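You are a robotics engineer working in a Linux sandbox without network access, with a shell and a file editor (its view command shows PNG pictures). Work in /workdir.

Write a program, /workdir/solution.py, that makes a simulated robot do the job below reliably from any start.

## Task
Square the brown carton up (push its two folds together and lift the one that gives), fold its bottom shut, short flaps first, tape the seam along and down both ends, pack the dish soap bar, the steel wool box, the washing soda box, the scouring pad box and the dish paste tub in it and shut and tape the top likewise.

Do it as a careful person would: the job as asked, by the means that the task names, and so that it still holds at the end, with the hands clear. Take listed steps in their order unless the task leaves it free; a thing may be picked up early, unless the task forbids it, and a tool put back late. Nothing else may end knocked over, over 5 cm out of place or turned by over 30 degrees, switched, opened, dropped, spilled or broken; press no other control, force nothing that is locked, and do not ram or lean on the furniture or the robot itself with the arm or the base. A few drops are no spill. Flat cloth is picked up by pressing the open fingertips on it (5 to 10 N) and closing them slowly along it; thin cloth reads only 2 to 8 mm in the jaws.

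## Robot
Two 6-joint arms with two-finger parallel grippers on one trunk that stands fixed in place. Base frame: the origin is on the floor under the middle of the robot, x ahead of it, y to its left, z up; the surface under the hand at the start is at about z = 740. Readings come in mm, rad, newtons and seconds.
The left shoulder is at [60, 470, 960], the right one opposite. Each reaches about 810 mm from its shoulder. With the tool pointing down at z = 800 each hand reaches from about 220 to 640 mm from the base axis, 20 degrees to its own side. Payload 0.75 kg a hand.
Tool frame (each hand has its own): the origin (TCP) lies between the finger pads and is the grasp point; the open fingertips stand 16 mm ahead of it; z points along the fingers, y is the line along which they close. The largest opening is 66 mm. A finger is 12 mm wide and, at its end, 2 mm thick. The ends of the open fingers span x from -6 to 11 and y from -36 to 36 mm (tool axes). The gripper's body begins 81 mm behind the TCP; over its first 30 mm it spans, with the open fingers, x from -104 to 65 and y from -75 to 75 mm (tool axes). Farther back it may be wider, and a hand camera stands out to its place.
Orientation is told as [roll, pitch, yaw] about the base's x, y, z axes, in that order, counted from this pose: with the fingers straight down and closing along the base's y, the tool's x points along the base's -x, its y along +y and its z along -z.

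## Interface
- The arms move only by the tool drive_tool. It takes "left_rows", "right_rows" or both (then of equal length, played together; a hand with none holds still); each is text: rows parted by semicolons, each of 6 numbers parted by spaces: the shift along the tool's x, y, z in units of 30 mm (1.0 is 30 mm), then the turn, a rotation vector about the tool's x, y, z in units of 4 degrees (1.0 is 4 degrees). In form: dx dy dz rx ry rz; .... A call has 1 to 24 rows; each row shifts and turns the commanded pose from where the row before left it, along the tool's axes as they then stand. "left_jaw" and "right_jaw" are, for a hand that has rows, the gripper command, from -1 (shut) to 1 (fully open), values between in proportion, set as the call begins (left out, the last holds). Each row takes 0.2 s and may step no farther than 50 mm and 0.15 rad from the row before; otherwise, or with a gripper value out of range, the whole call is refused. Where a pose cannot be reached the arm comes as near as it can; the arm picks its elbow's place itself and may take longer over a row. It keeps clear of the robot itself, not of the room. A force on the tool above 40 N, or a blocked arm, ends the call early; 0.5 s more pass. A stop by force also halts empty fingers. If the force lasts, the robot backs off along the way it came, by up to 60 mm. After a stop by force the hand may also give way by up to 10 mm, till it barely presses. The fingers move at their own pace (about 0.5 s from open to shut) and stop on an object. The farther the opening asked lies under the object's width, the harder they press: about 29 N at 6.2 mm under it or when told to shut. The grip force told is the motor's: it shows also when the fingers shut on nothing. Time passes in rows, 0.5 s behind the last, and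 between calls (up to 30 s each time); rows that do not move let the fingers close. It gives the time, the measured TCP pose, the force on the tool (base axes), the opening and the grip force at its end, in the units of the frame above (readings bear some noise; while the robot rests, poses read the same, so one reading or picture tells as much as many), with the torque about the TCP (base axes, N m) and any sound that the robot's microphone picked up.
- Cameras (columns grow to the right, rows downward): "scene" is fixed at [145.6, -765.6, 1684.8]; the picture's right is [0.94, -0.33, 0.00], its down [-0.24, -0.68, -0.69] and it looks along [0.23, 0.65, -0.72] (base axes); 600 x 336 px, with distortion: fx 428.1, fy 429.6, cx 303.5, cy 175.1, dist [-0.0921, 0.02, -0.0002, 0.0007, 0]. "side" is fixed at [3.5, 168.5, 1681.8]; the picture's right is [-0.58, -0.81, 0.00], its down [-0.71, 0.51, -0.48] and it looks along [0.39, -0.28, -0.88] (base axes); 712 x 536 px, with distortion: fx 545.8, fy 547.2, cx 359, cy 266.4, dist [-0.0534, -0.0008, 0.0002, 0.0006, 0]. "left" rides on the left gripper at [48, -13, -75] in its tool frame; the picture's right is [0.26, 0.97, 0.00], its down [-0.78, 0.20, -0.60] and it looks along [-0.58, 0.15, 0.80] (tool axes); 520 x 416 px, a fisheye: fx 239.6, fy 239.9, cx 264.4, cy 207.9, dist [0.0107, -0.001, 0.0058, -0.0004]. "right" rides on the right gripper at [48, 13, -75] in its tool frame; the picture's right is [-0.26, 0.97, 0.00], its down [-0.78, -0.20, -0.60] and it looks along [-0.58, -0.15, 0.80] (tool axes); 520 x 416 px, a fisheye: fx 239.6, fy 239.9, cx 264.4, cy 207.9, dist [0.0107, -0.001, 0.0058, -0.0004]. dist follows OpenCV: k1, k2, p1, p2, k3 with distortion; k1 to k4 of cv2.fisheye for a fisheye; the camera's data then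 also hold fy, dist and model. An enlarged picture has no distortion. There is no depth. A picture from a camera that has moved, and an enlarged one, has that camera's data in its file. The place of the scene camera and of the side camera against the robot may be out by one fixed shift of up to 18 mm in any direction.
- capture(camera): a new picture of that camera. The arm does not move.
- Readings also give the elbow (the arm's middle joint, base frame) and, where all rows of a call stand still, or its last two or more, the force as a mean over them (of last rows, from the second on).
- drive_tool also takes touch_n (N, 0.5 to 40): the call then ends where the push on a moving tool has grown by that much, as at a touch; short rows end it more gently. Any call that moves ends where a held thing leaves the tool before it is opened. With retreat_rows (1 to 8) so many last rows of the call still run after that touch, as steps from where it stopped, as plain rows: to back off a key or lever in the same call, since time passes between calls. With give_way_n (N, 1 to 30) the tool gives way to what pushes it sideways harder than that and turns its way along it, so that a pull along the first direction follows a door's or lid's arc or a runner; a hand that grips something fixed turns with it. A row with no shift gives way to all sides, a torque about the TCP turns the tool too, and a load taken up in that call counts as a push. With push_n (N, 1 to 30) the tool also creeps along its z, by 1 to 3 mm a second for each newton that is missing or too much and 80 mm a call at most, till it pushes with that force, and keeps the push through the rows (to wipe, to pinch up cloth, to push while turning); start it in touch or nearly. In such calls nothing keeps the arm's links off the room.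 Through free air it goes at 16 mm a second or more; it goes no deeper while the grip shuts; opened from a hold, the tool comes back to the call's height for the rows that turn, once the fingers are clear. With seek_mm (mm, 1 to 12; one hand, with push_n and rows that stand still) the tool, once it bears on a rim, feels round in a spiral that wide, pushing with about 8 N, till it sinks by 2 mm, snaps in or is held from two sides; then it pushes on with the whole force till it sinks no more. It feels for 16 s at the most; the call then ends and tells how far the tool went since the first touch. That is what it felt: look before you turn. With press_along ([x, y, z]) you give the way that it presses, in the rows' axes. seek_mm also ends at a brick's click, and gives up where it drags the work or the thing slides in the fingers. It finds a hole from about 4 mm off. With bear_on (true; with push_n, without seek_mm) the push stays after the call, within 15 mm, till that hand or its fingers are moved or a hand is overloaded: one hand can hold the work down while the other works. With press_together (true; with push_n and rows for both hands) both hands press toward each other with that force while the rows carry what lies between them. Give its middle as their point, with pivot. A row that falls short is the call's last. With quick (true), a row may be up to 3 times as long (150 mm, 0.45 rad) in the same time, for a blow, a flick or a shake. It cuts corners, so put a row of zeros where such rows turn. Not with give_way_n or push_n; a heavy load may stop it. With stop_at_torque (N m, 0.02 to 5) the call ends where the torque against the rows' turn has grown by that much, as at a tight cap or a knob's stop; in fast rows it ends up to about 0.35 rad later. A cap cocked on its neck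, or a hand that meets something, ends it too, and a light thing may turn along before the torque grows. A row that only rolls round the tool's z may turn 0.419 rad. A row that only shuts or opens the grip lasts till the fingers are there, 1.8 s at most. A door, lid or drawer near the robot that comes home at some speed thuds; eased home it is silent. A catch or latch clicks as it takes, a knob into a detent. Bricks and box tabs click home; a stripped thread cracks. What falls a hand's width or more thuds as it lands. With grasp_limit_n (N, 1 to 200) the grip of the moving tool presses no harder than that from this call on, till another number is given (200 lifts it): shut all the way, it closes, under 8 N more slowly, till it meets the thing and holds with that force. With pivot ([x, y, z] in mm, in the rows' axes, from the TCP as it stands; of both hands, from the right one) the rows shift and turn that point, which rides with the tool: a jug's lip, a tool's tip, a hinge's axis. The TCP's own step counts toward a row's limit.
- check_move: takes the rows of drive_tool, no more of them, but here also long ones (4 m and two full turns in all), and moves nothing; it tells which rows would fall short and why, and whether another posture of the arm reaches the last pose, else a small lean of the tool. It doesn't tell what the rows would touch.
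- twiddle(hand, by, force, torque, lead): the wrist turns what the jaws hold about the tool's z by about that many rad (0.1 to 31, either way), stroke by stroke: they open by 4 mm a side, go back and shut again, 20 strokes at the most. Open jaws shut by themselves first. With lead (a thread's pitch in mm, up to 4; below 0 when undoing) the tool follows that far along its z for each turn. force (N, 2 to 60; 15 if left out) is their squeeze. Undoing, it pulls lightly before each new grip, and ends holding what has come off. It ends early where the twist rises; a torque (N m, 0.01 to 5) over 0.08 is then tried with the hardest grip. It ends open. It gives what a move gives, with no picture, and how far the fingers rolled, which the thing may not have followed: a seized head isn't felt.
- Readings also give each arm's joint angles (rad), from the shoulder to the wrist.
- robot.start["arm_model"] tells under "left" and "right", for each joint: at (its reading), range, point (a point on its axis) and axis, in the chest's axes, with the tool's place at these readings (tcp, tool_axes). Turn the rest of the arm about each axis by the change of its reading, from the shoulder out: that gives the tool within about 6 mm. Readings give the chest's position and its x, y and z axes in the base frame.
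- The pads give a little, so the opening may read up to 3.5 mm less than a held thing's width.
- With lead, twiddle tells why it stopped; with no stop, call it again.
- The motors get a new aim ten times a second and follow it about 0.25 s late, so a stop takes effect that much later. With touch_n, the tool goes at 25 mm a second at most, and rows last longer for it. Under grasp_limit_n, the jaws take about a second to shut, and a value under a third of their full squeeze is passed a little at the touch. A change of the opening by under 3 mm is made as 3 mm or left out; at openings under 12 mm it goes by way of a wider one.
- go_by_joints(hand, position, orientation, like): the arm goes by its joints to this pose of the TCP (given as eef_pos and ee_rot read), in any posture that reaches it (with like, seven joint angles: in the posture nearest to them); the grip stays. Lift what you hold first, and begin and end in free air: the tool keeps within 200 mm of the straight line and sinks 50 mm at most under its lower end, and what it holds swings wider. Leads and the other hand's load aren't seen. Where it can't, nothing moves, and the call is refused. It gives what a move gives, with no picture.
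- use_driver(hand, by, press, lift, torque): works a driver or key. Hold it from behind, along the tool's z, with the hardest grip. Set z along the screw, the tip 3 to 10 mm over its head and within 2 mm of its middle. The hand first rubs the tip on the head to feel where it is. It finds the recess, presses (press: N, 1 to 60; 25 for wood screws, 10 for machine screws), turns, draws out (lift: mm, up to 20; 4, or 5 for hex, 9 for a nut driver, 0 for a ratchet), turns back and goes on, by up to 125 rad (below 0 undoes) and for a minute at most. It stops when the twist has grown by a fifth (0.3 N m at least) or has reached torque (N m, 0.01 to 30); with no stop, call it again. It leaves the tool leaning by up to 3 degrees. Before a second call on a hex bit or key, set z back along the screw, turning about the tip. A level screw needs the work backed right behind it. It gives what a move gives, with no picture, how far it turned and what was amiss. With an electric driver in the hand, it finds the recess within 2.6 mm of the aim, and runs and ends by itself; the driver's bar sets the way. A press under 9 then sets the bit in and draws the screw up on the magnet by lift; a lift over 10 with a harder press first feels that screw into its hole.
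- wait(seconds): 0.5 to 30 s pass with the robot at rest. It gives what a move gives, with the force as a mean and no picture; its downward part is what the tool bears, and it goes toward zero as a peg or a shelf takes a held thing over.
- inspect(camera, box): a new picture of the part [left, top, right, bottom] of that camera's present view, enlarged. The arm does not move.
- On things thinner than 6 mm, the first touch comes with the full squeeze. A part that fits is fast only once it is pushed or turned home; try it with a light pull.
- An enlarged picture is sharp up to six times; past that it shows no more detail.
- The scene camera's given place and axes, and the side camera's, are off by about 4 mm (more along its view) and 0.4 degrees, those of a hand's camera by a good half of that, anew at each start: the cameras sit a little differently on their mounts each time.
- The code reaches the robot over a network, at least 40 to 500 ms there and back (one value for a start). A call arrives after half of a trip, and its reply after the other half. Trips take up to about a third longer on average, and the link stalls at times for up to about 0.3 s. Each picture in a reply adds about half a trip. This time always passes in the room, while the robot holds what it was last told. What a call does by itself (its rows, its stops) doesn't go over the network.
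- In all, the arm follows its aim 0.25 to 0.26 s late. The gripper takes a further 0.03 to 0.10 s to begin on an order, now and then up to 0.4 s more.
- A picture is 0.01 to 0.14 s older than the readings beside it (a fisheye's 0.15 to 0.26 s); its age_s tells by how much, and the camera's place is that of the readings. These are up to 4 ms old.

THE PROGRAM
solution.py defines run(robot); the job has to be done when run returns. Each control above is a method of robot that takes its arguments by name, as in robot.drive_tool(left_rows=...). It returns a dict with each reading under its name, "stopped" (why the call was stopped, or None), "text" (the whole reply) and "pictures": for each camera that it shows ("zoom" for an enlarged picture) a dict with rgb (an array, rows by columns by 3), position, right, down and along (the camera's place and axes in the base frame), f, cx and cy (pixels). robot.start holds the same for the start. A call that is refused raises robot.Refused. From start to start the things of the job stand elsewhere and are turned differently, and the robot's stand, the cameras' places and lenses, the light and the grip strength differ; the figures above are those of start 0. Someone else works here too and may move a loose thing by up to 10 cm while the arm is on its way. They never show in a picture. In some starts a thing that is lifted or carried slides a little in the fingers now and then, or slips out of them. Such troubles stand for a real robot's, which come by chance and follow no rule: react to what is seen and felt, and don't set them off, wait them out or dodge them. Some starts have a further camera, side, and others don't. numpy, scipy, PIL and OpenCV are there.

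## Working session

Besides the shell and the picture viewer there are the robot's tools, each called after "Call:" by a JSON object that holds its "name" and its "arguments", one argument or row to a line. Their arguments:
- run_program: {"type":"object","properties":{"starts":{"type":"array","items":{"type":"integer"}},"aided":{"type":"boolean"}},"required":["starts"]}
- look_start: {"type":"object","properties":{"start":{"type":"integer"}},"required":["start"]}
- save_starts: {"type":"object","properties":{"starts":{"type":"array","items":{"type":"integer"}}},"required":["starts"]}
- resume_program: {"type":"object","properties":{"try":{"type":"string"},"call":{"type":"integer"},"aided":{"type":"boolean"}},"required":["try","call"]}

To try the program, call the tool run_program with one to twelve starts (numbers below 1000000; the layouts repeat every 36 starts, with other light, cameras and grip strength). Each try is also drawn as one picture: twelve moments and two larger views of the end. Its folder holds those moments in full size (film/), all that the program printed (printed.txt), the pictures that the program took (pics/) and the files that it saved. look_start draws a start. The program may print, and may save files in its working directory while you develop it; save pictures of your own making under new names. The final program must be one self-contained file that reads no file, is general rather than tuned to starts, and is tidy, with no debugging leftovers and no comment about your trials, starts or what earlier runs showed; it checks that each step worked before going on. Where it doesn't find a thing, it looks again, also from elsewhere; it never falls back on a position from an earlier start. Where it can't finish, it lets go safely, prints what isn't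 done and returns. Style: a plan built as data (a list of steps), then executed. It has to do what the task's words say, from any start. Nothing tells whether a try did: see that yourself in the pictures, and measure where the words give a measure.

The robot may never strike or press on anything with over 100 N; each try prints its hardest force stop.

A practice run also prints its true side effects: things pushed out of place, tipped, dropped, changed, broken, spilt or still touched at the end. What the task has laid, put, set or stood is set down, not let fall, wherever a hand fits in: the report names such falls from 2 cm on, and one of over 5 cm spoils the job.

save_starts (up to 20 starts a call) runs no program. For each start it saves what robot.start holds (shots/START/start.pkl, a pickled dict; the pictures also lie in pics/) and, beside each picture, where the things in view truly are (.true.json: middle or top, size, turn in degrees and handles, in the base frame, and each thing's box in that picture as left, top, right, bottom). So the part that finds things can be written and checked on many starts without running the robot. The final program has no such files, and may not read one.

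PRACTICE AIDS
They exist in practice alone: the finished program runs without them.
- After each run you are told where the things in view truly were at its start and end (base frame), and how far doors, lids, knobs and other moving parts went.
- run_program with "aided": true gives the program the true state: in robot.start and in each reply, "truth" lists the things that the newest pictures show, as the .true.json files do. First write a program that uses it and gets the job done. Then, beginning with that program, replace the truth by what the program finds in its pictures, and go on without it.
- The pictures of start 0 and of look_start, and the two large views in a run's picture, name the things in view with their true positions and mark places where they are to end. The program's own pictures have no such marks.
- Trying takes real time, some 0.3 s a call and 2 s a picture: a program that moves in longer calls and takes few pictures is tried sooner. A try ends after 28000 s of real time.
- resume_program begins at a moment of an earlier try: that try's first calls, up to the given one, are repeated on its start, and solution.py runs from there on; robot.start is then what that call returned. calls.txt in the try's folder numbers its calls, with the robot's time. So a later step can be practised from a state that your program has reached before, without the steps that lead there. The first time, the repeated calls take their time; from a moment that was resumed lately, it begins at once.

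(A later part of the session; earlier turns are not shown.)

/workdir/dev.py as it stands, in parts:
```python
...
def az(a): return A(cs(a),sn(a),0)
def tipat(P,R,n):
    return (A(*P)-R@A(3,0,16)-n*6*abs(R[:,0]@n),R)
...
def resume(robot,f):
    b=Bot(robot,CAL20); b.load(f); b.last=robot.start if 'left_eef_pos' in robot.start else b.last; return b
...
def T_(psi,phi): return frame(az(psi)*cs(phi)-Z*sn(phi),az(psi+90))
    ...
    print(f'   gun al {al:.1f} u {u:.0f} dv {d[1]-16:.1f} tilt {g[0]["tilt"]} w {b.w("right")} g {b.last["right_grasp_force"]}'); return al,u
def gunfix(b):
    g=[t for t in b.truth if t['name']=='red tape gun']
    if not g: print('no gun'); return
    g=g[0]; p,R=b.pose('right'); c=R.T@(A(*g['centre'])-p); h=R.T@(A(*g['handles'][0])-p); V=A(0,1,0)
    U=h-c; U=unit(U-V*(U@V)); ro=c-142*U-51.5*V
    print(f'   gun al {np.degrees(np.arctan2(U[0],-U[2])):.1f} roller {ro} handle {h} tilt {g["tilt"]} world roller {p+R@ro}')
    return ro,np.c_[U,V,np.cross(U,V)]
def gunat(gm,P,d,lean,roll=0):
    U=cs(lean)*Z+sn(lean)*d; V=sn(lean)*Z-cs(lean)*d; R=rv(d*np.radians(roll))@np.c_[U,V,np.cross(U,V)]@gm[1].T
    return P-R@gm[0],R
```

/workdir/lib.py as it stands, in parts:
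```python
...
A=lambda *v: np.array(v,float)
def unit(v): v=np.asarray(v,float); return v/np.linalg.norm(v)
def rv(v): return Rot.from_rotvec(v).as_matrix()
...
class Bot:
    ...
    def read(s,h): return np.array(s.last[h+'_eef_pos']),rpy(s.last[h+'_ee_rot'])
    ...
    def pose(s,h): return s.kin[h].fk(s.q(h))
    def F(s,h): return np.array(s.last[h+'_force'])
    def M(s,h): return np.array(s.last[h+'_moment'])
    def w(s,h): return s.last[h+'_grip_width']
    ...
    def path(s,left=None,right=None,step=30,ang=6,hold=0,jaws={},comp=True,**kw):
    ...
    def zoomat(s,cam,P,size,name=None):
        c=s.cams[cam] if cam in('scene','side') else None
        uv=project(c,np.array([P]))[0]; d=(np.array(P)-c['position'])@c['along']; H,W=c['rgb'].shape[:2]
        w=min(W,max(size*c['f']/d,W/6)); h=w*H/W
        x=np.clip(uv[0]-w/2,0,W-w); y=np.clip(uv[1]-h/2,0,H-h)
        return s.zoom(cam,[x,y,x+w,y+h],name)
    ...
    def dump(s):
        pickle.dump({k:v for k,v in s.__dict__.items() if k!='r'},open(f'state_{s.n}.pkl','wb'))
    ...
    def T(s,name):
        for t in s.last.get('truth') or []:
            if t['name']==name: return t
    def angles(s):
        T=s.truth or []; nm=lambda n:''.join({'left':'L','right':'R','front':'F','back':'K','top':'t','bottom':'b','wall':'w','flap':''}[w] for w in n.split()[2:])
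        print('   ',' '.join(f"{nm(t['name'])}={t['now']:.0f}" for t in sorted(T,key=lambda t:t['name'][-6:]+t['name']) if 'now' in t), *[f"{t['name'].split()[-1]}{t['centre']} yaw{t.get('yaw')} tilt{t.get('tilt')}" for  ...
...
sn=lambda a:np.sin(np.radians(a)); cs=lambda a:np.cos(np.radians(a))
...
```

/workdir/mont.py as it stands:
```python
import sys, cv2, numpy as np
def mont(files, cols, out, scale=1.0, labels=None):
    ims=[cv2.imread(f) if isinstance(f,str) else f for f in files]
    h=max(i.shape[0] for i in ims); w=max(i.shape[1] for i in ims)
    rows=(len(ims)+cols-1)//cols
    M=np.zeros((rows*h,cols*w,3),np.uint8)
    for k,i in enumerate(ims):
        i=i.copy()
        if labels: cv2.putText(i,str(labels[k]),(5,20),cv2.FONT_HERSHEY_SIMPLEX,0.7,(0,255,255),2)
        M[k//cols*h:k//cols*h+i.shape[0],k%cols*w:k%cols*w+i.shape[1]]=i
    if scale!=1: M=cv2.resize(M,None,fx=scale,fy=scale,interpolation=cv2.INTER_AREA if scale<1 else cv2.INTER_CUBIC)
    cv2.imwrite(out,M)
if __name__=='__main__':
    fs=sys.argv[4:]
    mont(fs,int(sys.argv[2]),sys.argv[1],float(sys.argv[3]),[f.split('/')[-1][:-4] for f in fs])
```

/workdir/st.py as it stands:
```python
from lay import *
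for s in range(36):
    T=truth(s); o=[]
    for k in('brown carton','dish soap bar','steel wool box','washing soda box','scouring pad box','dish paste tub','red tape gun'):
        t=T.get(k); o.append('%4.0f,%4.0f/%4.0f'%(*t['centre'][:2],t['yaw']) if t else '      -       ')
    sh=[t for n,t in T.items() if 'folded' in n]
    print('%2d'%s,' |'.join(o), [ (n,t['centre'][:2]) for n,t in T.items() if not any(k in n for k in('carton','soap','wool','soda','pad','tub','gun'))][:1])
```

View /workdir/v/m.png

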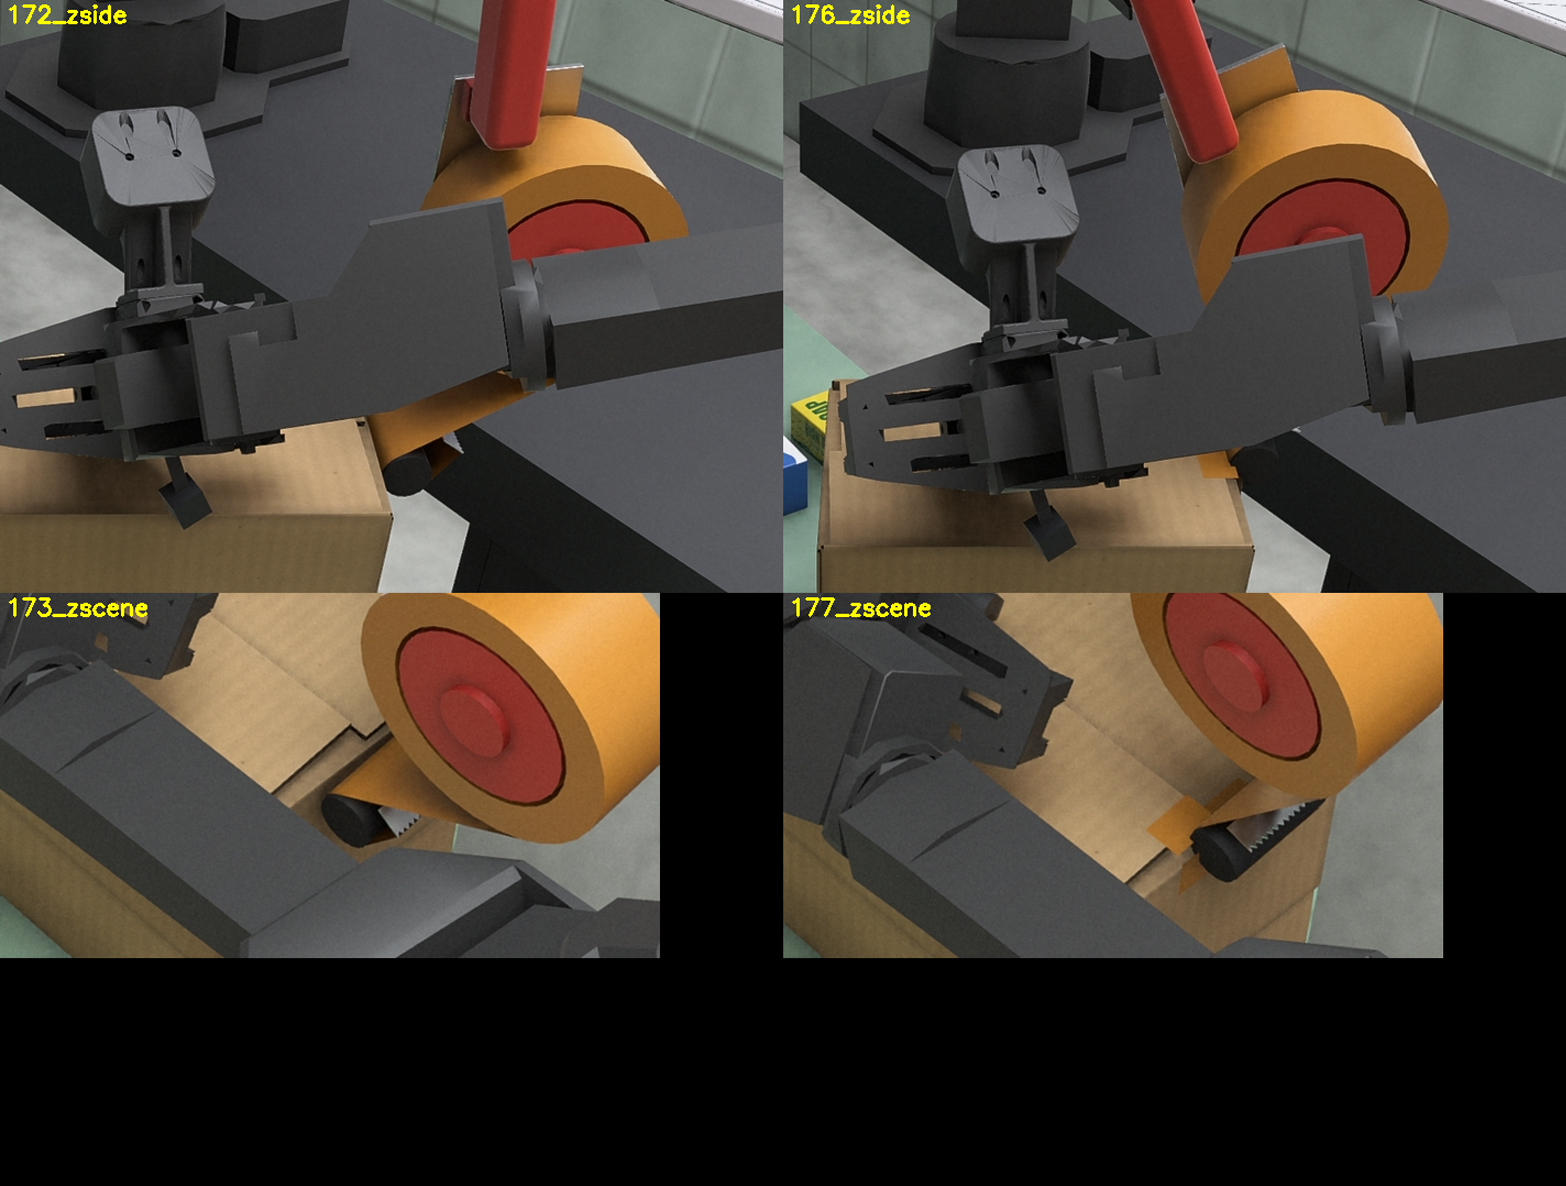

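```bash
cd /workdir
python3 - <<'EOF'
import re
s=open('/workdir/dev.py').read()
s=s[:s.index('def gunfix')]+'''def gunworld(b):
    g=[t for t in b.truth if t['name']=='red tape gun']
    if not g: print('no gun'); return
    g=g[0]; c=A(*g['centre']); e=unit(A(*g['handles'][0])-c); p,R=b.pose('right')
    # W from tilt: perpendicular to e, nearest to the jaws' idea of it
    W0=unit(np.cross(e,R[:,1])); best=None
    for a in np.arange(-20,20,.25):
        W=rv(e*np.radians(a))@W0; V1=np.cross(W,e); U=e*cs(9.66)+V1*sn(9.66)
        err=(abs(np.degrees(np.arccos(abs(W[2])))-min(g['tilt'],180-g['tilt'])))**2*0+a*a
        if best is None or err<best[0]: best=(err,U,W)
    _,U,W=best; V=np.cross(W,U); return c-142*U-51.5*V,np.c_[U,V,W]
def gunfix(b):
    r=gunworld(b)
    if r is None: return
    p,R=b.pose('right'); ro=R.T@(r[0]-p); G=R.T@r[1]; U=G[:,0]
    print(f'   gun al {np.degrees(np.arctan2(U[0],-U[2])):.1f} pry {np.degrees(np.arcsin(U[1])):.1f} roller {ro} world roller {r[0]} w {b.w("right")}')
    return ro,G
'''+s[s.index('def gunat'):]
open('/workdir/dev.py','w').write(s)
EOF
cat > solution.py <<'EOF'
import sys; sys.path.insert(0,'/workdir')
from dev import *
def run(robot):
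    b=resume(robot,'/workdir/runs/041_start20/state_162.pkl'); V=(400,0,900)
    c=A(400,0,912); d=az(-31); b.zoomat('side',b.pose('right')[0]-A(0,0,120),450); gm=gunfix(b)
    def G(s,z,lean,fs=0,fz=0):
        P=c+s*d+z*Z; p,R=gunat(gm,P,d,lean); f=fs*d+fz*Z
        return p,R,A(0,0,5)+f,np.cross(P-p,f)/1000
    def look(s,z,tag=''):
        P=c+s*d+z*Z
        b.zoomat('scene',P+100*Z,460); g=gunfix(b)
        if g: p,R=b.pose('right'); e=p+R@g[0]-c; print(f'#{b.n}',tag,'s,t,z',A(e@d,e@np.cross(Z,d),e[2]),'Fr',b.F('right'),'Mw',round(b.M('right')@np.cross(Z,d),2),'dp',b.pose('right')[0]-b.aim['right'][0])
    p,R=b.aim['right']
    b.path(right=[(p+A(-20,20,110),R,A(0,0,5)),G(-60,60,5),G(-145,40,5),G(-140,-55,5)],step=15,ang=3,hold=2); look(-110,-40,'pre')
    for lean,f,o in((5,3,0),(5,5,5),(5,7,10),(-15,5,5),(-15,7,10),(-30,5,5),(-30,7,10)):
        b.path(right=[G(-135,-62,lean),G(-120,-62,lean),G(-115+o,-62,lean,f)],step=5,hold=2); look(-110,-40,f'touch {lean} {f} {o}')
        b.path(right=[G(-115+o,-25,lean,f,2)],step=5,hold=2); look(-110,-20,'up')
        b.path(right=[G(-130,-25,lean)],step=8)
    b.zoomat('scene',c-100*d,260); b.angles()
EOF
```

```text
(no output)
```

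Call:
{"name": "resume_program", "arguments": {
  "try": "041_start20",
  "call": 162,
  "aided": true
}}

```text
start 20: the program ran to its end; ended at 579 s after 42 calls; force stops 0; side effects: ct box back bottom is still touched; ct box front bottom is still touched; ct gun is still touched; picture: runs/044_start20/film.png
truly, at the start (base frame, mm): brown carton middle [441.0, 70.0, 742.0], turned -90.0 degrees; dish soap bar middle [344.0, -255.0, 755.0], turned -88.0 degrees; brown carton inside top [396.0, 70.0, 813.0], turned -90.0 degrees; steel wool box middle [425.0, -255.0, 760.0], turned -92.0 degrees; washing soda box middle [506.0, -255.0, 758.0], turned -89.0 degrees; scouring pad box middle [587.0, -255.0, 759.0], turned -91.0 degrees; dish paste tub middle [650.0, -343.0, 759.0], turned -104.0 degrees; brown carton left wall middle [441.0, 100.0, 748.0], turned to 2.0 degrees (shut 90.0, open 0.0); brown carton left bottom flap middle [359.0, 100.0, 748.0], turned to 0.0 degrees (shut 90.0, open 0.0); folded blue t-shirt middle [461.0, -424.0, 770.0], turned -89.0 degrees; brown carton front bottom flap middle [355.0, 70.0, 742.0], turned to 0.0 degrees (shut 90.0, open 0.0); folded cream t-shirt middle [467.0, -419.0, 750.0], turned -91.0 degrees; brown carton left top flap middle [523.0, 100.0, 748.0], turned to 0.0 degrees (shut 90.0, open 0.0); brown carton front top flap middle [527.0, 70.0, 742.0], turned to 0.0 degrees (shut 90.0, open 0.0); brown carton back wall middle [441.0, -70.0, 751.0], turned to 178.0 degrees (shut 90.0, open 0.0); brown carton back bottom flap middle [355.0, -70.0, 751.0], turned to 0.0 degrees (shut 90.0, open 0.0)
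truly, at the end (base frame, mm): brown carton middle [362.0, -62.0, 861.0], turned -31.0 degrees; dish soap bar middle [344.0, -255.0, 755.0], turned -88.0 degrees; brown carton inside top [400.0, -1.0, 906.0], turned -31.0 degrees; steel wool box middle [425.0, -256.0, 760.0], turned -92.0 degrees; washing soda box middle [506.0, -255.0, 758.0], turned -89.0 degrees; scouring pad box middle [587.0, -255.0, 759.0], turned -91.0 degrees; dish paste tub middle [650.0, -343.0, 759.0], turned -104.0 degrees; brown carton right bottom flap middle [460.0, -35.0, 908.0], turned to 90.4 degrees (shut 90.0, open 0.0); brown carton back bottom flap middle [424.0, 27.0, 914.0], turned to 86.9 degrees (shut 90.0, open 0.0); brown carton front bottom flap middle [381.0, -31.0, 912.0], turned to 90.4 degrees (shut 90.0, open 0.0); brown carton right wall middle [490.0, -55.0, 861.0], turned to 87.3 degrees (shut 90.0, open 0.0); brown carton left bottom flap middle [345.0, 31.0, 908.0], turned to 90.1 degrees (shut 90.0, open 0.0); brown carton back wall middle [443.0, 57.0, 861.0], turned to 92.7 degrees (shut 90.0, open 0.0); red tape gun middle [192.0, 118.0, 970.0], turned -41.0 degrees; brown carton left wall middle [316.0, 51.0, 861.0], turned to 87.3 degrees (shut 90.0, open 0.0); brown carton right top flap middle [489.0, -55.0, 779.0], turned to -0.0 degrees (shut 90.0, open 0.0)
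truly, parts that move: brown carton left wall turns from 90 (shut) to 0 (open) degrees: 2 at the start, 2 to 87.3 on the way, 87.3 at the end; brown carton left bottom flap turns from 90 (shut) to 0 (open) degrees: 0 at the start, 0 to 90.1 on the way, 90.1 at the end; brown carton front bottom flap turns from 90 (shut) to 0 (open) degrees: 0 at the start, 0 to 90.4 on the way, 90.4 at the end; brown carton left top flap turns from 90 (shut) to 0 (open) degrees: 0 at the start, 0 to 0 on the way, 0 at the end; brown carton front top flap turns from 90 (shut) to 0 (open) degrees: 0 at the start, 0 to 0 on the way, 0 at the end; brown carton back wall turns from 90 (shut) to 0 (open) degrees: 178 at the start, 92.7 to 178 on the way, 92.7 at the end; brown carton back bottom flap turns from 90 (shut) to 0 (open) degrees: 0 at the start, 0 to 86.9 on the way, 86.9 at the end; brown carton right bottom flap turns from 90 (shut) to 0 (open) degrees: 90.4 at the start, 90.4 to 90.4 on the way, 90.4 at the end
-28. ] Fr [-1.9  3.4 -8.8] Mw 0.49 dp [ 1.1  2.3 -4. ]
   gun al -55.9 pry -4.3 roller [190.  -19.8 148.8] world roller [302.6  59.2 844.1] w 22.2
#173 touch 5 5 5 s,t,z [-114.     0.6  -67.9] Fr [-0.1 11.7 -3.7] Mw 0.8 dp [ 1.5  0.9 -6.2]
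  [174] heard: rip
   gun al -55.3 pry -4.6 roller [189.  -18.2 151. ] world roller [304.8  62.7 883.8] w 22.2
#175 up s,t,z [-113.9    4.7  -28.2] Fr [-2.1  4.  -8.9] Mw 0.83 dp [ 3.6 -0.1 -3.2]
  [177] heard: snap
   gun al -55.7 pry -6.8 roller [191.1  -8.7 150.9] world roller [305.6  61.1 843.2] w 22.8
#178 touch 5 7 10 s,t,z [-112.4    3.8  -68.8] Fr [-0.5 12.9 -2.4] Mw 0.99 dp [ 5.7 -0.1 -5.5]
  [179] heard: rip
   gun al -56.0 pry -8.6 roller [192.3  -2.4 149.4] world roller [302.1  59.7 882.4] w 23.1
#180 up s,t,z [-114.6    0.7  -29.6] Fr [-2.4  5.1 -8.6] Mw 0.84 dp [ 7.  -2.9 -3.3]
  [182] heard: snap
   gun al -56.3 pry -4.5 roller [194.1 -19.5 149.6] world roller [303.2  57.8 836.2] w 22.2
#184 touch -15 5 5 s,t,z [-112.8   -0.3  -75.8] Fr [-3.5 12.6 -3.9] Mw 0.85 dp [ 3.5  1.  -8.1]
   gun al -56.5 pry -5.9 roller [195.3 -13.7 149.5] world roller [302.8  60.1 875. ] w 22.5
#186 up s,t,z [-114.3    1.5  -37. ] Fr [-2.4  3.9 -8.8] Mw 0.89 dp [ 5.1  1.3 -4.7]
   gun al -57.0 pry -7.5 roller [198.4  -6.8 148. ] world roller [301.4  53.6 831. ] w 23.1
#189 touch -15 7 10 s,t,z [-112.1   -4.9  -81. ] Fr [-3.3 12.9 -3.3] Mw 1.07 dp [ 6.8 -1.3 -8. ]
  [190] heard: rip
   gun al -57.9 pry -9.4 roller [201.4   0.3 145.7] world roller [300.6  53.5 868.7] w 23.4
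#191 up s,t,z [-112.7   -5.3  -43.3] Fr [-3.4  3.8 -9. ] Mw 1.01 dp [ 9.8 -0.8 -5.2]
  [194] heard: snap
   gun al -58.7 pry -5.6 roller [204.5 -15.5 144.1] world roller [296.7  47.4 825.4] w 22.5
#195 touch -30 5 5 s,t,z [-113.   -12.6  -86.6] Fr [-2.9  6.6 -7.6] Mw 0.93 dp [  2.1  -0.  -10.5]
   gun al -59.0 pry -6.8 roller [205.5 -10.8 142.6] world roller [297.2  48.7 866.9] w 22.8
#197 up s,t,z [-113.2  -11.2  -45.1] Fr [-2.8  2.8 -7.7] Mw 1.01 dp [ 4.9  0.8 -4.6]
   gun al -59.7 pry -8.7 roller [208.4  -1.5 141.3] world roller [294.   45.2 818.2] w 23.1
#200 touch -30 7 10 s,t,z [-114.1  -15.8  -93.8] Fr [-4.1 14.7 -4. ] Mw 1.1 dp [ 6.8 -0.1 -9.4]
   gun al -60.1 pry -10.4 roller [210.4   5.1 139.8] world roller [295.3  45.9 858.5] w 24.0
#202 up s,t,z [-113.4  -14.6  -53.5] Fr [-3.8  4.  -8.2] Mw 1.29 dp [10.2 -0.1 -3.7]
    Kw=93 Kb=87 Fb=90 Lb=90 Rb=90 Rt=-0 Lw=87 Rw=87 carton[362.0, -62.0, 861.0] yaw-31.0 tilt90 gun[192.0, 118.0, 970.0] yaw-41.0 tilt94
```

```bash
cd /workdir/runs/044_start20 && head -12 printed.txt; python3 ../../mont.py ../../v/m.png 3 0.9 175_zscene.png 178_zscene.png 180_zscene.png 184_zscene.png 195_zscene.png $(ls *_zscene.png | tail -1)
```

```text
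   gun al -56.1 pry -0.7 roller [190.1 -33.3 147.3] world roller [ 543.  -264.5  824.8] w 21.6
   gun al -56.0 pry -1.2 roller [187.9 -32.6 146.9] world roller [282.5  71.2 853.6] w 21.6
#166 pre s,t,z [-137.4    0.5  -58.4] Fr [ 1.   6.9 -1.7] Mw -0.14 dp [-0.5  2.2 -5.7]
   gun al -55.6 pry -1.8 roller [188.3 -29.3 148.8] world roller [303.4  59.6 844.4] w 21.6
#168 touch 5 3 0 s,t,z [-113.5    1.3  -67.6] Fr [ 1.7 12.1 -2. ] Mw 0.6 dp [-0.4  1.2 -6.8]
   gun al -56.0 pry -2.3 roller [189.3 -27.9 147.8] world roller [302.9  60.5 884. ] w 21.9
#170 up s,t,z [-114.4    1.8  -28. ] Fr [-1.9  3.4 -8.8] Mw 0.49 dp [ 1.1  2.3 -4. ]
   gun al -55.9 pry -4.3 roller [190.  -19.8 148.8] world roller [302.6  59.2 844.1] w 22.2
#173 touch 5 5 5 s,t,z [-114.     0.6  -67.9] Fr [-0.1 11.7 -3.7] Mw 0.8 dp [ 1.5  0.9 -6.2]
  [174] heard: rip
   gun al -55.3 pry -4.6 roller [189.  -18.2 151. ] world roller [304.8  62.7 883.8] w 22.2
#175 up s,t,z [-113.9    4.7  -28.2] Fr [-2.1  4.  -8.9] Mw 0.83 dp [ 3.6 -0.1 -3.2]
```

View /workdir/v/m.png

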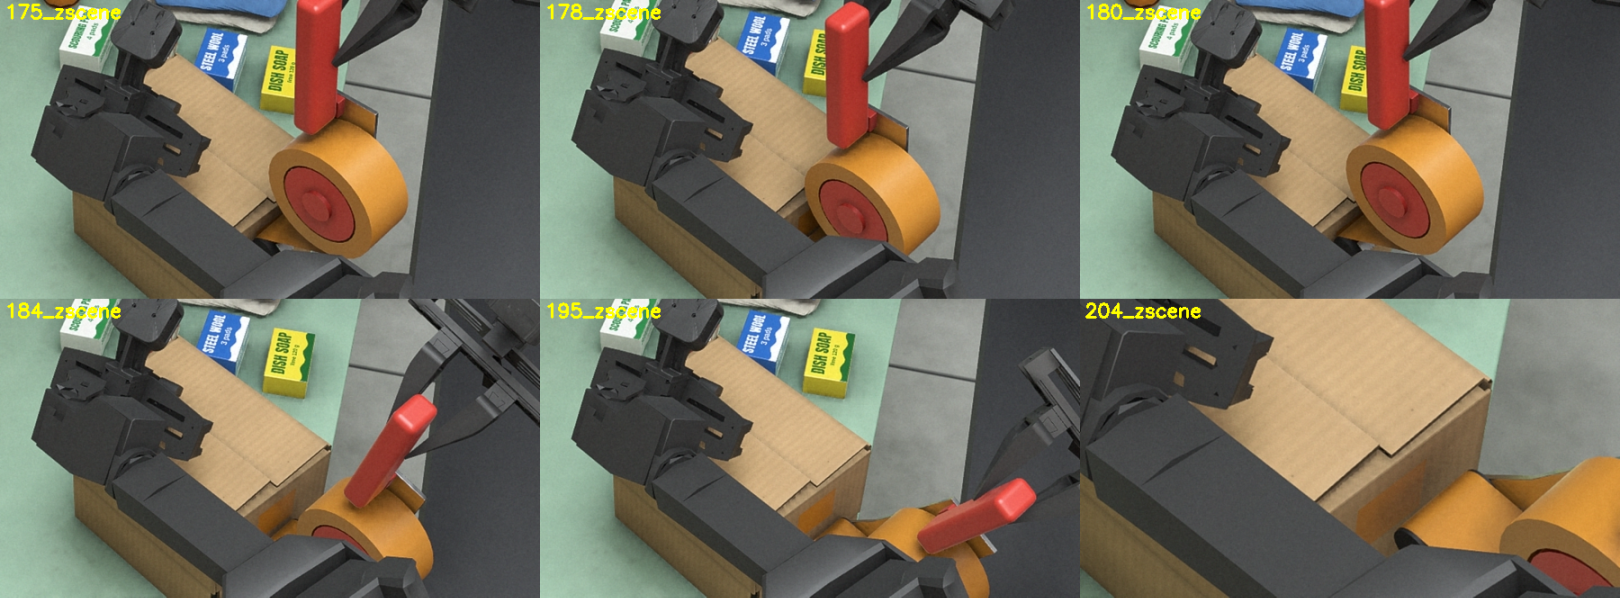

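```bash
cd /workdir
cat > solution.py <<'EOF'
import sys; sys.path.insert(0,'/workdir')
from dev import *
def run(robot):
    b=resume(robot,'/workdir/runs/041_start20/state_162.pkl'); V=(400,0,900)
    c=A(400,0,912); d=az(-31); n=np.cross(Z,d); b.zoomat('side',b.pose('right')[0]-A(0,0,120),450); gm=gunfix(b)
    def G(s,z,lean,fs=0,fz=0):
        P=c+s*d+z*Z; p,R=gunat(gm,P,d,lean); f=fs*d+fz*Z; com=P+(R@gm[1])@A(125,50,0)
        return p,R,A(0,0,6)+f,(np.cross(P-p,f)+np.cross(com-p,5*Z))/1000
    def look(tag='',cam='scene'):
        p,R=b.pose('right'); b.zoomat(cam,p+R@gm[0]+60*Z,400); g=gunfix(b)
        if g: e=p+R@g[0]-c; print(f'#{b.n}',tag,'s,t,z',A(e@d,e@n,e[2]),'Fr',b.F('right'),'Mw',round(b.M('right')@n,2),'dp',b.pose('right')[0]-b.aim['right'][0])
    p,R=b.aim['right']
    b.path(right=[(p+A(-20,20,110),R,A(0,0,5)),G(-60,60,5),G(-145,40,5),G(-140,-55,5)],step=15,ang=3,hold=2)
    b.path(right=[G(-120,-55,5),G(-108,-55,5,6)],step=5,hold=2); look('touch')
    b.path(right=[G(-108,0,5,6,2),G(-108,14,5,4,2)],step=5,hold=1); look('corner')
    b.path(right=[G(-100,18,6,3,0),G(-85,16,8,2,-3)],step=4,hold=1); look('on')
    b.path(right=[G(-70,14,10,2,-7),G(-30,14,10,2,-7)],step=5,hold=1); look('half')
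    RL=T_(-110,35); L=lambda s,t,z,f=0:(*tipat(c+s*d+t*n+(z+2)*Z,RL,-Z),-f*Z)
    b.path(left=[L(42,-10,6),L(30,45,6),L(30,48,0,18)],step=10,hold=1); look('left moved'); b.angles()
    b.path(right=[G(30,14,30,2,-7),G(85,14,50,2,-7)],step=6,ang=3,hold=1); look('far','side'); b.angles()
    b.dump()
    b.path(right=[G(103,12,58,0,-5),G(112,6,62,-2,-4),G(112,-4,65,-5,-2)],step=4,ang=3,hold=1); look('corner2','side')
    b.path(right=[G(108,-15,65,-6,-2),G(108,-55,65,-6,-2)],step=5,hold=1); look('down','side'); b.angles()
    b.dump()
    b.path(right=[G(112,-55,50,-4)],step=5,ang=3,hold=1); look('50','side')
    b.path(right=[G(120,-55,35,-3)],step=5,ang=3,hold=1); look('35','side')
    b.path(right=[G(150,-55,25)],step=5,ang=3,hold=1); look('off','side')
    b.path(right=[G(170,30,10)],step=15,ang=3)
    b.path(left=[L(30,48,20),L(0,170,100)],step=15)
    b.zoomat('side',c,300); b.zoomat('scene',c,300); b.angles(); b.dump()
EOF
```

```text
(no output)
```

Call:
{"name": "resume_program", "arguments": {
  "try": "041_start20",
  "call": 162,
  "aided": true
}}

```text
start 20: the program ran to its end; ended at 571 s after 30 calls; force stops 0; side effects: ct gun is still touched; picture: runs/045_start20/film.png
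truly, at the start (base frame, mm): brown carton middle [441.0, 70.0, 742.0], turned -90.0 degrees; dish soap bar middle [344.0, -255.0, 755.0], turned -88.0 degrees; brown carton inside top [396.0, 70.0, 813.0], turned -90.0 degrees; steel wool box middle [425.0, -255.0, 760.0], turned -92.0 degrees; washing soda box middle [506.0, -255.0, 758.0], turned -89.0 degrees; scouring pad box middle [587.0, -255.0, 759.0], turned -91.0 degrees; dish paste tub middle [650.0, -343.0, 759.0], turned -104.0 degrees; brown carton left wall middle [441.0, 100.0, 748.0], turned to 2.0 degrees (shut 90.0, open 0.0); brown carton left bottom flap middle [359.0, 100.0, 748.0], turned to 0.0 degrees (shut 90.0, open 0.0); folded blue t-shirt middle [461.0, -424.0, 770.0], turned -89.0 degrees; brown carton front bottom flap middle [355.0, 70.0, 742.0], turned to 0.0 degrees (shut 90.0, open 0.0); folded cream t-shirt middle [467.0, -419.0, 750.0], turned -91.0 degrees; brown carton left top flap middle [523.0, 100.0, 748.0], turned to 0.0 degrees (shut 90.0, open 0.0); brown carton front top flap middle [527.0, 70.0, 742.0], turned to 0.0 degrees (shut 90.0, open 0.0); brown carton back wall middle [441.0, -70.0, 751.0], turned to 178.0 degrees (shut 90.0, open 0.0); brown carton back bottom flap middle [355.0, -70.0, 751.0], turned to 0.0 degrees (shut 90.0, open 0.0)
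truly, at the end (base frame, mm): brown carton middle [367.0, -56.0, 861.0], turned -31.0 degrees; dish soap bar middle [344.0, -255.0, 755.0], turned -88.0 degrees; brown carton inside top [403.0, 6.0, 906.0], turned -31.0 degrees; steel wool box middle [425.0, -256.0, 760.0], turned -92.0 degrees; washing soda box middle [506.0, -255.0, 758.0], turned -89.0 degrees; scouring pad box middle [587.0, -255.0, 759.0], turned -91.0 degrees; dish paste tub middle [650.0, -343.0, 759.0], turned -104.0 degrees; brown carton right bottom flap middle [464.0, -28.0, 908.0], turned to 89.9 degrees (shut 90.0, open 0.0); brown carton right wall middle [494.0, -47.0, 861.0], turned to 87.2 degrees (shut 90.0, open 0.0); red tape gun middle [389.0, -119.0, 876.0], turned 177.0 degrees; brown carton front bottom flap middle [385.0, -25.0, 912.0], turned to 90.2 degrees (shut 90.0, open 0.0); brown carton back bottom flap middle [428.0, 34.0, 913.0], turned to 89.1 degrees (shut 90.0, open 0.0); brown carton right top flap middle [494.0, -48.0, 779.0], turned to -0.0 degrees (shut 90.0, open 0.0); brown carton back wall middle [446.0, 65.0, 861.0], turned to 92.8 degrees (shut 90.0, open 0.0); brown carton left bottom flap middle [349.0, 37.0, 908.0], turned to 89.9 degrees (shut 90.0, open 0.0); brown carton left wall middle [319.0, 57.0, 861.0], turned to 87.2 degrees (shut 90.0, open 0.0)
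truly, parts that move: brown carton left wall turns from 90 (shut) to 0 (open) degrees: 2 at the start, 2 to 87.3 on the way, 87.2 at the end; brown carton left bottom flap turns from 90 (shut) to 0 (open) degrees: 0 at the start, 0 to 90.1 on the way, 89.9 at the end; brown carton front bottom flap turns from 90 (shut) to 0 (open) degrees: 0 at the start, 0 to 90.4 on the way, 90.2 at the end; brown carton left top flap turns from 90 (shut) to 0 (open) degrees: 0 at the start, 0 to 0 on the way, 0 at the end; brown carton front top flap turns from 90 (shut) to 0 (open) degrees: 0 at the start, 0 to 0 on the way, 0 at the end; brown carton back wall turns from 90 (shut) to 0 (open) degrees: 178 at the start, 92.7 to 178 on the way, 92.8 at the end; brown carton back bottom flap turns from 90 (shut) to 0 (open) degrees: 0 at the start, 0 to 89.1 on the way, 89.1 at the end; brown carton right bottom flap turns from 90 (shut) to 0 (open) degrees: 90.4 at the start, 89.9 to 90.4 on the way, 89.9 at the end
1075.0] yaw142.0 tilt89
far 591 IKWARN #176 right minq5 0.72 err 0 dq 0.04 q [0.27, 0.77, 0.64, 1.14, 1.32, -0.34]
  [176] heard: rip, rip, rip, rip
  [177] heard: rip, rip, rip
   gun al -55.2 pry -2.5 roller [190.9 -23.9 151.1] world roller [476.3 -42.3 926.6] w 21.9
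#178 far s,t,z [87.2  3.1 14.6] Fr [-15.9  -3.4  -2.3] Mw 0.49 dp [ 4.4 -3.5 -0.4]
    Kw=93 Kb=89 Fb=90 Lb=90 Rb=90 Kt=3 Lw=87 Rw=87 carton[367.0, -57.0, 861.0] yaw-31.0 tilt90 gun[540.0, -84.0, 1057.0] yaw148.0 tilt89
far 624 IKWARN #179 right minq5 1.33 err 16 dq 0.09 q [0.17, 1.22, 0.07, 1.28, 1.47, -0.07]
  [179] right hand out of reach, approached as far as the arm can: row 10 (row 10: the arm is stretched; short by 4.0 mm and 0.017 rad)
#179 stop r p[ 627.  -156.1 1090. ] dp[0. 0. 0.] dr[ 0.2 -0.9  0.2] F[-8.1 -1.5 -1.1] w21.9 g33.5
   gun al -55.8 pry -2.5 roller [191.5 -24.  149.1] world roller [481.4 -47.7 927.1] w 21.9
#180 corner2 s,t,z [94.4  1.  15.1] Fr [-8.1 -1.5 -1.1] Mw 0.14 dp [0. 0. 0.]
far 618 IKWARN #181 right minq5 1.44 err 12 dq 0.11 q [0.17, 1.22, 0.1, 1.3, 1.44, -0.16]
  [181] heard: rip
   gun al -56.9 pry -1.8 roller [193.6 -26.5 145.7] world roller [467.8 -38.6 925.5] w 21.9
#182 down s,t,z [78.   1.8 13.5] Fr [-7.8 -2.8  2.3] Mw 0.61 dp [-17.6  10.5  54.6]
    Kw=93 Kb=89 Fb=90 Lb=90 Rb=90 Kt=3 Lw=87 Rw=87 carton[367.0, -57.0, 861.0] yaw-31.0 tilt90 gun[563.0, -99.0, 1026.0] yaw149.0 tilt87
far 610 IKWARN #183 right minq5 1.43 err 66 dq 0.14 q [0.23, 1.22, 0.03, 1.1, 1.57, 0.05]
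  [183] heard: rip, rip
   gun al -54.6 pry -7.8 roller [188.9  -2.7 153.8] world roller [414.3 -39.  927.8] w 23.4
#184 50 s,t,z [ 32.3 -26.   15.8] Fr [4.9 1.2 3.2] Mw 1.08 dp [-13.7   9.  -14.4]
far 585 IKWARN #185 right minq5 1.59 err 207 dq 0.03 q [0.32, 1.22, 0.03, 0.95, 1.87, 0.34]
  [185] heard: snap
   gun al -61.8 pry 1.0 roller [203.8 -38.8 127.6] world roller [ 312.8 -145.7  897.6] w 21.9
#186 35 s,t,z [   0.3 -169.8  -14.4] Fr [ 5.7  1.3 -2.3] Mw -0.39 dp [-44.1  -6.6 -96.6]
far 560 IKWARN #187 right minq5 1.90 err 251 dq 0.03 q [0.36, 1.22, 0.03, 0.86, 1.98, 0.3]
   gun al -46.7 pry 0.5 roller [166.1 -37.8 176.7] world roller [ 306.5 -147.   839.5] w 21.9
#188 off s,t,z [  -4.4 -174.2  -72.5] Fr [ 6.7  1.6 -1.4] Mw -0.13 dp [ -55.7  -22.  -134.4]
far 572 IKWARN #189 right minq5 2.02 err 363 dq 0.03 q [0.48, 1.22, 0.03, 0.68, 2.19, 0.21]
    Kw=93 Kb=89 Fb=90 Lb=90 Rb=90 Rt=-0 Lw=87 Rw=87 carton[367.0, -56.0, 861.0] yaw-31.0 tilt90 gun[389.0, -119.0, 876.0] yaw177.0 tilt124
```

```bash
cd /workdir/runs/045_start20 && head -22 printed.txt | cut -c1-200; python3 ../../mont.py ../../v/m.png 2 1.0 $(ls *_zside.png | tail -1) $(ls *_zscene.png | tail -1)
```

```text
   gun al -56.1 pry -0.7 roller [190.1 -33.3 147.3] world roller [ 543.  -264.5  824.8] w 21.6
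   gun al -56.1 pry -5.3 roller [190.2 -15.9 148. ] world roller [303.6  59.8 854.5] w 22.2
#167 touch s,t,z [-113.4    1.7  -57.5] Fr [-0.2 12.6 -2.1] Mw 0.8 dp [ 4.  -0.2 -3.3]
  [168] heard: rip, rip, rip
   gun al -56.4 pry -2.6 roller [191.4 -26.6 146.5] world roller [322.9  50.2 928.4] w 21.9
#169 corner s,t,z [-92.    3.4  16.4] Fr [-1.8  0.2 -5.3] Mw 0.08 dp [ 7.2 -1.7  1.3]
   gun al -56.5 pry -1.4 roller [191.4 -30.7 146.4] world roller [336.1  39.3 928.2] w 21.6
#171 on s,t,z [-75.    0.8  16.2] Fr [2.1 7.8 1.8] Mw -0.16 dp [3.4 0.1 0.2]
  [172] heard: rip, rip
   gun al -55.7 pry -1.1 roller [189.9 -31.5 148.4] world roller [380.8  11.9 928. ] w 21.6
#173 half s,t,z [-22.6   0.3  16. ] Fr [-5.2 -4.9 -0.1] Mw -0.01 dp [ 0.1 -2.   2.2]
   gun al -55.3 pry -1.0 roller [188.9 -32.2 149.5] world roller [385.4  12.1 927.3] w 21.6
#175 left moved s,t,z [-18.8   2.8  15.3] Fr [-2.7 -4.8 -1.1] Mw -0.07 dp [ 1.7 -2.   1.4]
    Kw=93 Kb=87 Fb=90 Lb=90 Rb=90 Kt=4 Lw=87 Rw=87 carton[367.0, -55.0, 861.0] yaw-31.0 tilt90 gun[357.0, 26.0, 1075.0] yaw142.0 tilt89
far 591 IKWARN #176 right minq5 0.72 err 0 dq 0.04 q [0.27, 0.77, 0.64, 1.14, 1.32, -0.34]
  [176] heard: rip, rip, rip, rip
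  [177] heard: rip, rip, rip
   gun al -55.2 pry -2.5 roller [190.9 -23.9 151.1] world roller [476.3 -42.3 926.6] w 21.9
#178 far s,t,z [87.2  3.1 14.6] Fr [-15.9  -3.4  -2.3] Mw 0.49 dp [ 4.4 -3.5 -0.4]
    Kw=93 Kb=89 Fb=90 Lb=90 Rb=90 Kt=3 Lw=87 Rw=87 carton[367.0, -57.0, 861.0] yaw-31.0 tilt90 gun[540.0, -84.0, 1057.0] yaw148.0 tilt89
far 624 IKWARN #179 right minq5 1.33 err 16 dq 0.09 q [0.17, 1.22, 0.07, 1.28, 1.47, -0.07]
  [179] right hand out of reach, approached as far as the arm can: row 10 (row 10: the arm is stretched; short by 4.0 mm and 0.017 rad)
```

View /workdir/v/m.png

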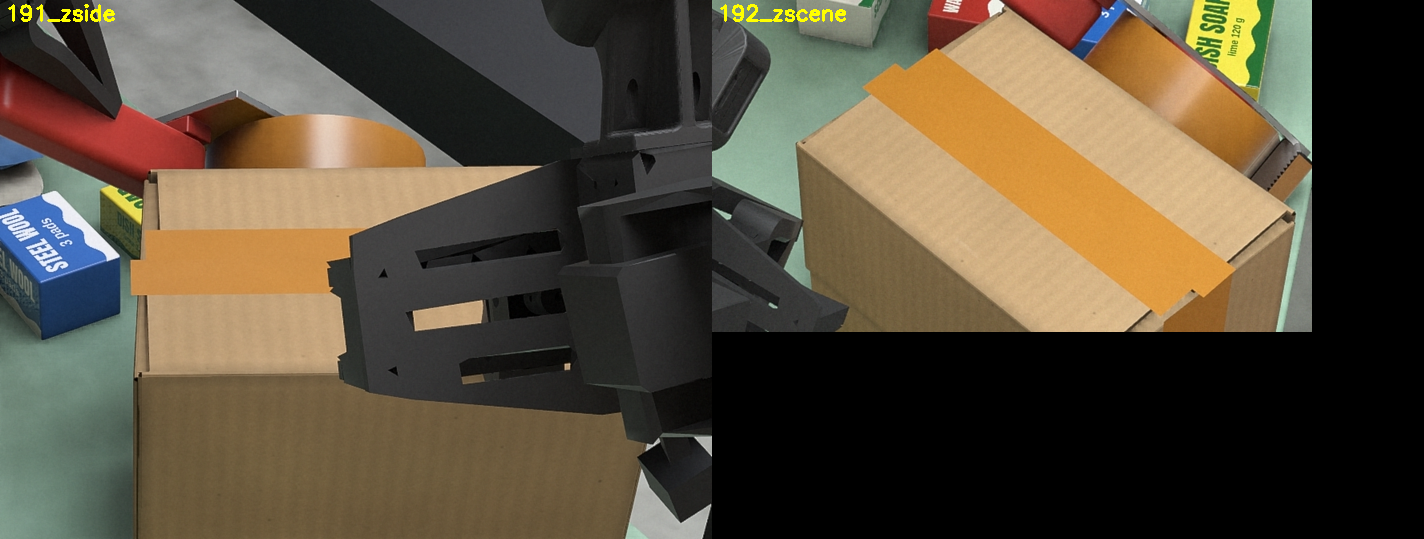

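```bash
cd /workdir
python3 st.py | head -50; cat lay.py
```

```text
 0  344, 105/ -65 | 293,-170/ -79 | 377,-204/ -86 | 455,-193/  77 | 543,-201/ -87 | 634,-155/ 177 |      -        [('purple t-shirt', [487.0, -605.0])]
 1  403, 170/ -61 | 341,-135/-166 | 439,-156/ -87 | 533,-126/-156 | 630,-206/ -91 | 729,-230/  85 |      -        []
 2  428, 188/ -81 | 295,-149/ -92 | 367,-133/ -97 | 455,-132/ -64 | 537,-155/ -91 | 642,-218/ 102 |      -        [('folded blue t-shirt', [411.0, -324.0])]
 3  441,  70/ -90 | 347,-230/ -94 | 425,-255/ -92 | 506,-255/ -89 | 596,-247/  72 | 713,-333/  21 |      -        []
 4  331,   3/ -67 | 287,-303/ -93 | 367,-307/ -88 | 455,-281/ -94 | 537,-305/ -91 | 617,-327/  61 |      -        [('folded blue t-shirt', [411.0, -474.0])]
 5  447,  58/ -92 | 378,-247/ -82 | 464,-244/ -96 | 544,-248/ -97 | 633,-245/-101 | 723,-293/ -69 |      -        []
 6  447,  86/ -99 | 324,-193/ -88 | 453,-222/  88 | 539,-233/ -70 | 725,-344/-178 | 646,-201/ 163 |      -        []
 7  385,  84/ -72 | 308,-244/ -90 | 384,-243/ -99 | 464,-240/ -98 | 557,-216/ -57 | 618,-367/  -3 |      -        [('folded blue t-shirt', [411.0, -424.0])]
 8  449, 155/ -77 | 328,-123/ -84 | 411,-150/ -84 | 534,-158/  81 | 724,-210/ 122 | 618,-151/ -69 |      -        [('purple t-shirt', [537.0, -555.0])]
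 9  391,  25/ -97 | 300,-273/ -92 | 392,-272/ -70 | 615,-294/  95 | 541,-250/ -98 | 689,-299/  -2 |      -        [('folded blue t-shirt', [411.0, -474.0])]
10  374, 192/ -81 | 320,-115/  85 | 407,-114/  84 | 475,-113/ -90 | 629,-116/ -62 | 674,-222/-164 |      -        [('purple t-shirt', [537.0, -555.0])]
11  468,  74/ -82 | 335,-228/ -75 | 430,-227/ -89 | 501,-244/ -93 | 583,-211/ -82 | 722,-247/ -78 |      -        [('folded blue t-shirt', [461.0, -424.0])]
12  424, 135/ -99 | 334,-181/ -87 | 425,-174/ -78 | 506,-178/-106 | 596,-193/-105 | 690,-268/  -3 |      -        []
13  473, 154/ -86 | 339,-129/ -63 | 432,-148/ -88 | 502,-155/  86 | 579,-131/  84 | 671,-181/  50 |      -        [('folded blue t-shirt', [461.0, -324.0])]
14  431, 160/-124 | 304,-124/ -89 | 396,-147/ -91 | 469,-135/ -75 | 584,-113/-124 | 697,-209/ -80 |      -        [('folded blue t-shirt', [411.0, -324.0])]
15  448, 180/ -78 | 302,-247/ -91 | 395,-116/ -85 | 503,-111/ -88 | 579,-131/ -95 | 665,-203/ 176 | 680, 109/  89 [('purple t-shirt', [537.0, -555.0])]
16  372, 138/ -76 | 294,-199/ -95 | 365,-161/ -89 | 458,-165/ -79 | 614,-173/ -87 | 629,-341/ -95 |      -        [('purple t-shirt', [487.0, -605.0])]
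17  441,  70/ -90 | 337,-246/ -16 | 502,-214/ 159 | 674,-329/ 170 | 587,-255/ -91 | 706,-243/-161 |      -        [('folded blue t-shirt', [461.0, -424.0])]
18  468, 131/ -96 | 308,-223/  85 | 427,-152/ -95 | 515,-157/ -99 | 658,-135/  28 | 698,-248/-108 |      -        []
19  443,  45/-108 | 300,-280/ -88 | 378,-301/ -90 | 452,-291/ -92 | 531,-293/ -91 | 631,-305/ 160 |      -        []
20  441,  70/ -90 | 344,-255/ -88 | 425,-255/ -92 | 506,-255/ -89 | 587,-255/ -91 | 650,-343/-104 |      -        [('folded blue t-shirt', [461.0, -424.0])]
21  371, 128/-107 | 289,-166/-101 | 377,-191/  87 | 460,-160/ -97 | 530,-173/ -92 | 616,-154/  -2 |      -        []
22  470,  93/-100 | 331,-239/-134 | 426,-202/-106 | 507,-212/ -96 | 587,-255/ -91 | 686,-267/ 128 |      -        [('purple t-shirt', [537.0, -655.0])]
23  414,  92/ -99 | 297,-224/-100 | 375,-229/ -89 | 450,-227/ -76 | 595,-237/ -81 | 603,-351/ -51 | 608,   7/  86 []
24  308, 212/ -85 | 297, -90/ -92 | 373, -79/ -95 | 460, -71/ -87 | 595, -99/-114 | 596,-249/ -94 | 600, 167/  94 []
25  430, 168/ -97 | 298,-137/ -76 | 694,-255/ -24 | 416,-150/ -61 | 560,-133/ -94 | 647,-142/ 173 |      -        [('purple t-shirt', [487.0, -555.0])]
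26  391, 120/ -90 | 294,-205/ -88 | 375,-205/ -92 | 456,-205/ -89 | 537,-205/ -91 | 656,-283/-178 |      -        []
27  460,  78/ -84 | 315,-224/ 101 | 414,-238/-116 | 521,-219/  24 | 661,-220/   3 | 636,-380/  19 |      -        []
28  474,  62/-117 | 324,-230/ -88 | 454,-249/-102 | 560,-241/ -87 | 652,-341/ -84 | 733,-289/-179 |      -        [('folded blue t-shirt', [461.0, -424.0])]
29  418,  60/ -63 | 330,-236/-141 | 425,-255/ -92 | 509,-222/-113 | 593,-255/ -88 | 716,-270/  28 |      -        []
30  391, 120/ -90 | 294,-205/ -88 | 623,-295/  -3 | 383,-213/ -13 | 482,-204/ -92 | 621,-195/ -90 |      -        [('folded blue t-shirt', [411.0, -374.0])]
31  405, 157/-108 | 509,-145/  90 | 688,-237/  91 | 363,-148/ 155 | 599,-246/ -36 | 610,-133/-156 |      -        [('purple t-shirt', [487.0, -555.0])]
32  456, 107/ -92 | 329,-247/ -96 | 413,-175/ -85 | 503,-219/ -88 | 710,-228/   3 | 613,-216/ -34 |      -        [('folded blue t-shirt', [461.0, -424.0])]
33  421, 199/ -97 | 324,-163/ -15 | 427, -92/-101 | 639,-277/ -90 | 518,-123/   8 | 634,-165/-170 |      -        [('purple t-shirt', [537.0, -555.0])]
34  440, 172/-111 | 321,-143/ 108 | 417,-126/  -2 | 506,-118/-101 | 588,-123/ -86 | 712,-247/ -12 |      -        []
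35  479,  55/-107 | 335,-221/ -54 | 676,-303/ 164 | 446,-262/-168 | 548,-263/  13 | 666,-215/  20 |      -        [('folded blue t-shirt', [461.0, -424.0])]
import sys,json,glob,pickle
from lib import *
def truth(s):
    T={}
    for f in glob.glob(f'shots/{s}/**/*.true.json',recursive=True):
        d=json.load(open(f)); d=d if isinstance(d,list) else d.get('things',d)
        for t in d: T[t['name']]=t
    if 'brown carton' not in T:
        k=T['brown carton back wall']; d=A(*k['pivot'][:2])-A(*k['centre'][:2]); d=unit(d)
        ax=A(*k['axis'][:2]); d=unit(A(-ax[1],ax[0]))*np.sign(A(-ax[1],ax[0])@d)
        T['brown carton']={'centre':list(A(*k['centre'][:2])-140*d)+[742],'yaw':np.degrees(np.arctan2(d[1],d[0]))}
    return T
if __name__=='__main__':
    ims=[]
    for s in map(int,sys.argv[1:]):
        st=pickle.load(open(f'shots/{s}/start.pkl','rb')); P=st['pictures']; c=P.get('side',P['scene']); T=truth(s)
        res=2.4; x1=900; y1=400
        im=topview(c,740,130,x1,-450,y1,res)[:,:,::-1].copy()
        px=lambda p:(int((y1-p[1])/res),int((x1-p[0])/res))
        def rect(c,yaw,a0,a1,b0,b1,col):
            R=Rz(yaw)[:2,:2]; cv2.polylines(im,[np.array([px(A(*c[:2])+R@A(a,b)) for a,b in((a0,b0),(a1,b0),(a1,b1),(a0,b1))])],True,col,1)
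        t=T['brown carton']; rect(t['centre'],t['yaw'],-100,240,-121,121,(255,255,0))
        for n,t in T.items():
            if any(k in n for k in('soap','wool','soda','pad','tub','gun')): rect(t['centre'],t['yaw'],-t['size'][0]/2,t['size'][0]/2,-t['size'][1]/2,t['size'][1]/2,(0,0,255))
        cv2.line(im,px((130,0)),px((900,0)),(255,255,255),1); cv2.line(im,px((400,400)),px((400,-450)),(255,255,255),1)
        cv2.putText(im,str(s),(4,18),0,0.7,(0,255,255),2); ims.append(im)
    cv2.imwrite('v/m.png',np.vstack([np.hstack(ims[i:i+4]) for i in range(0,len(ims),4)]))
```

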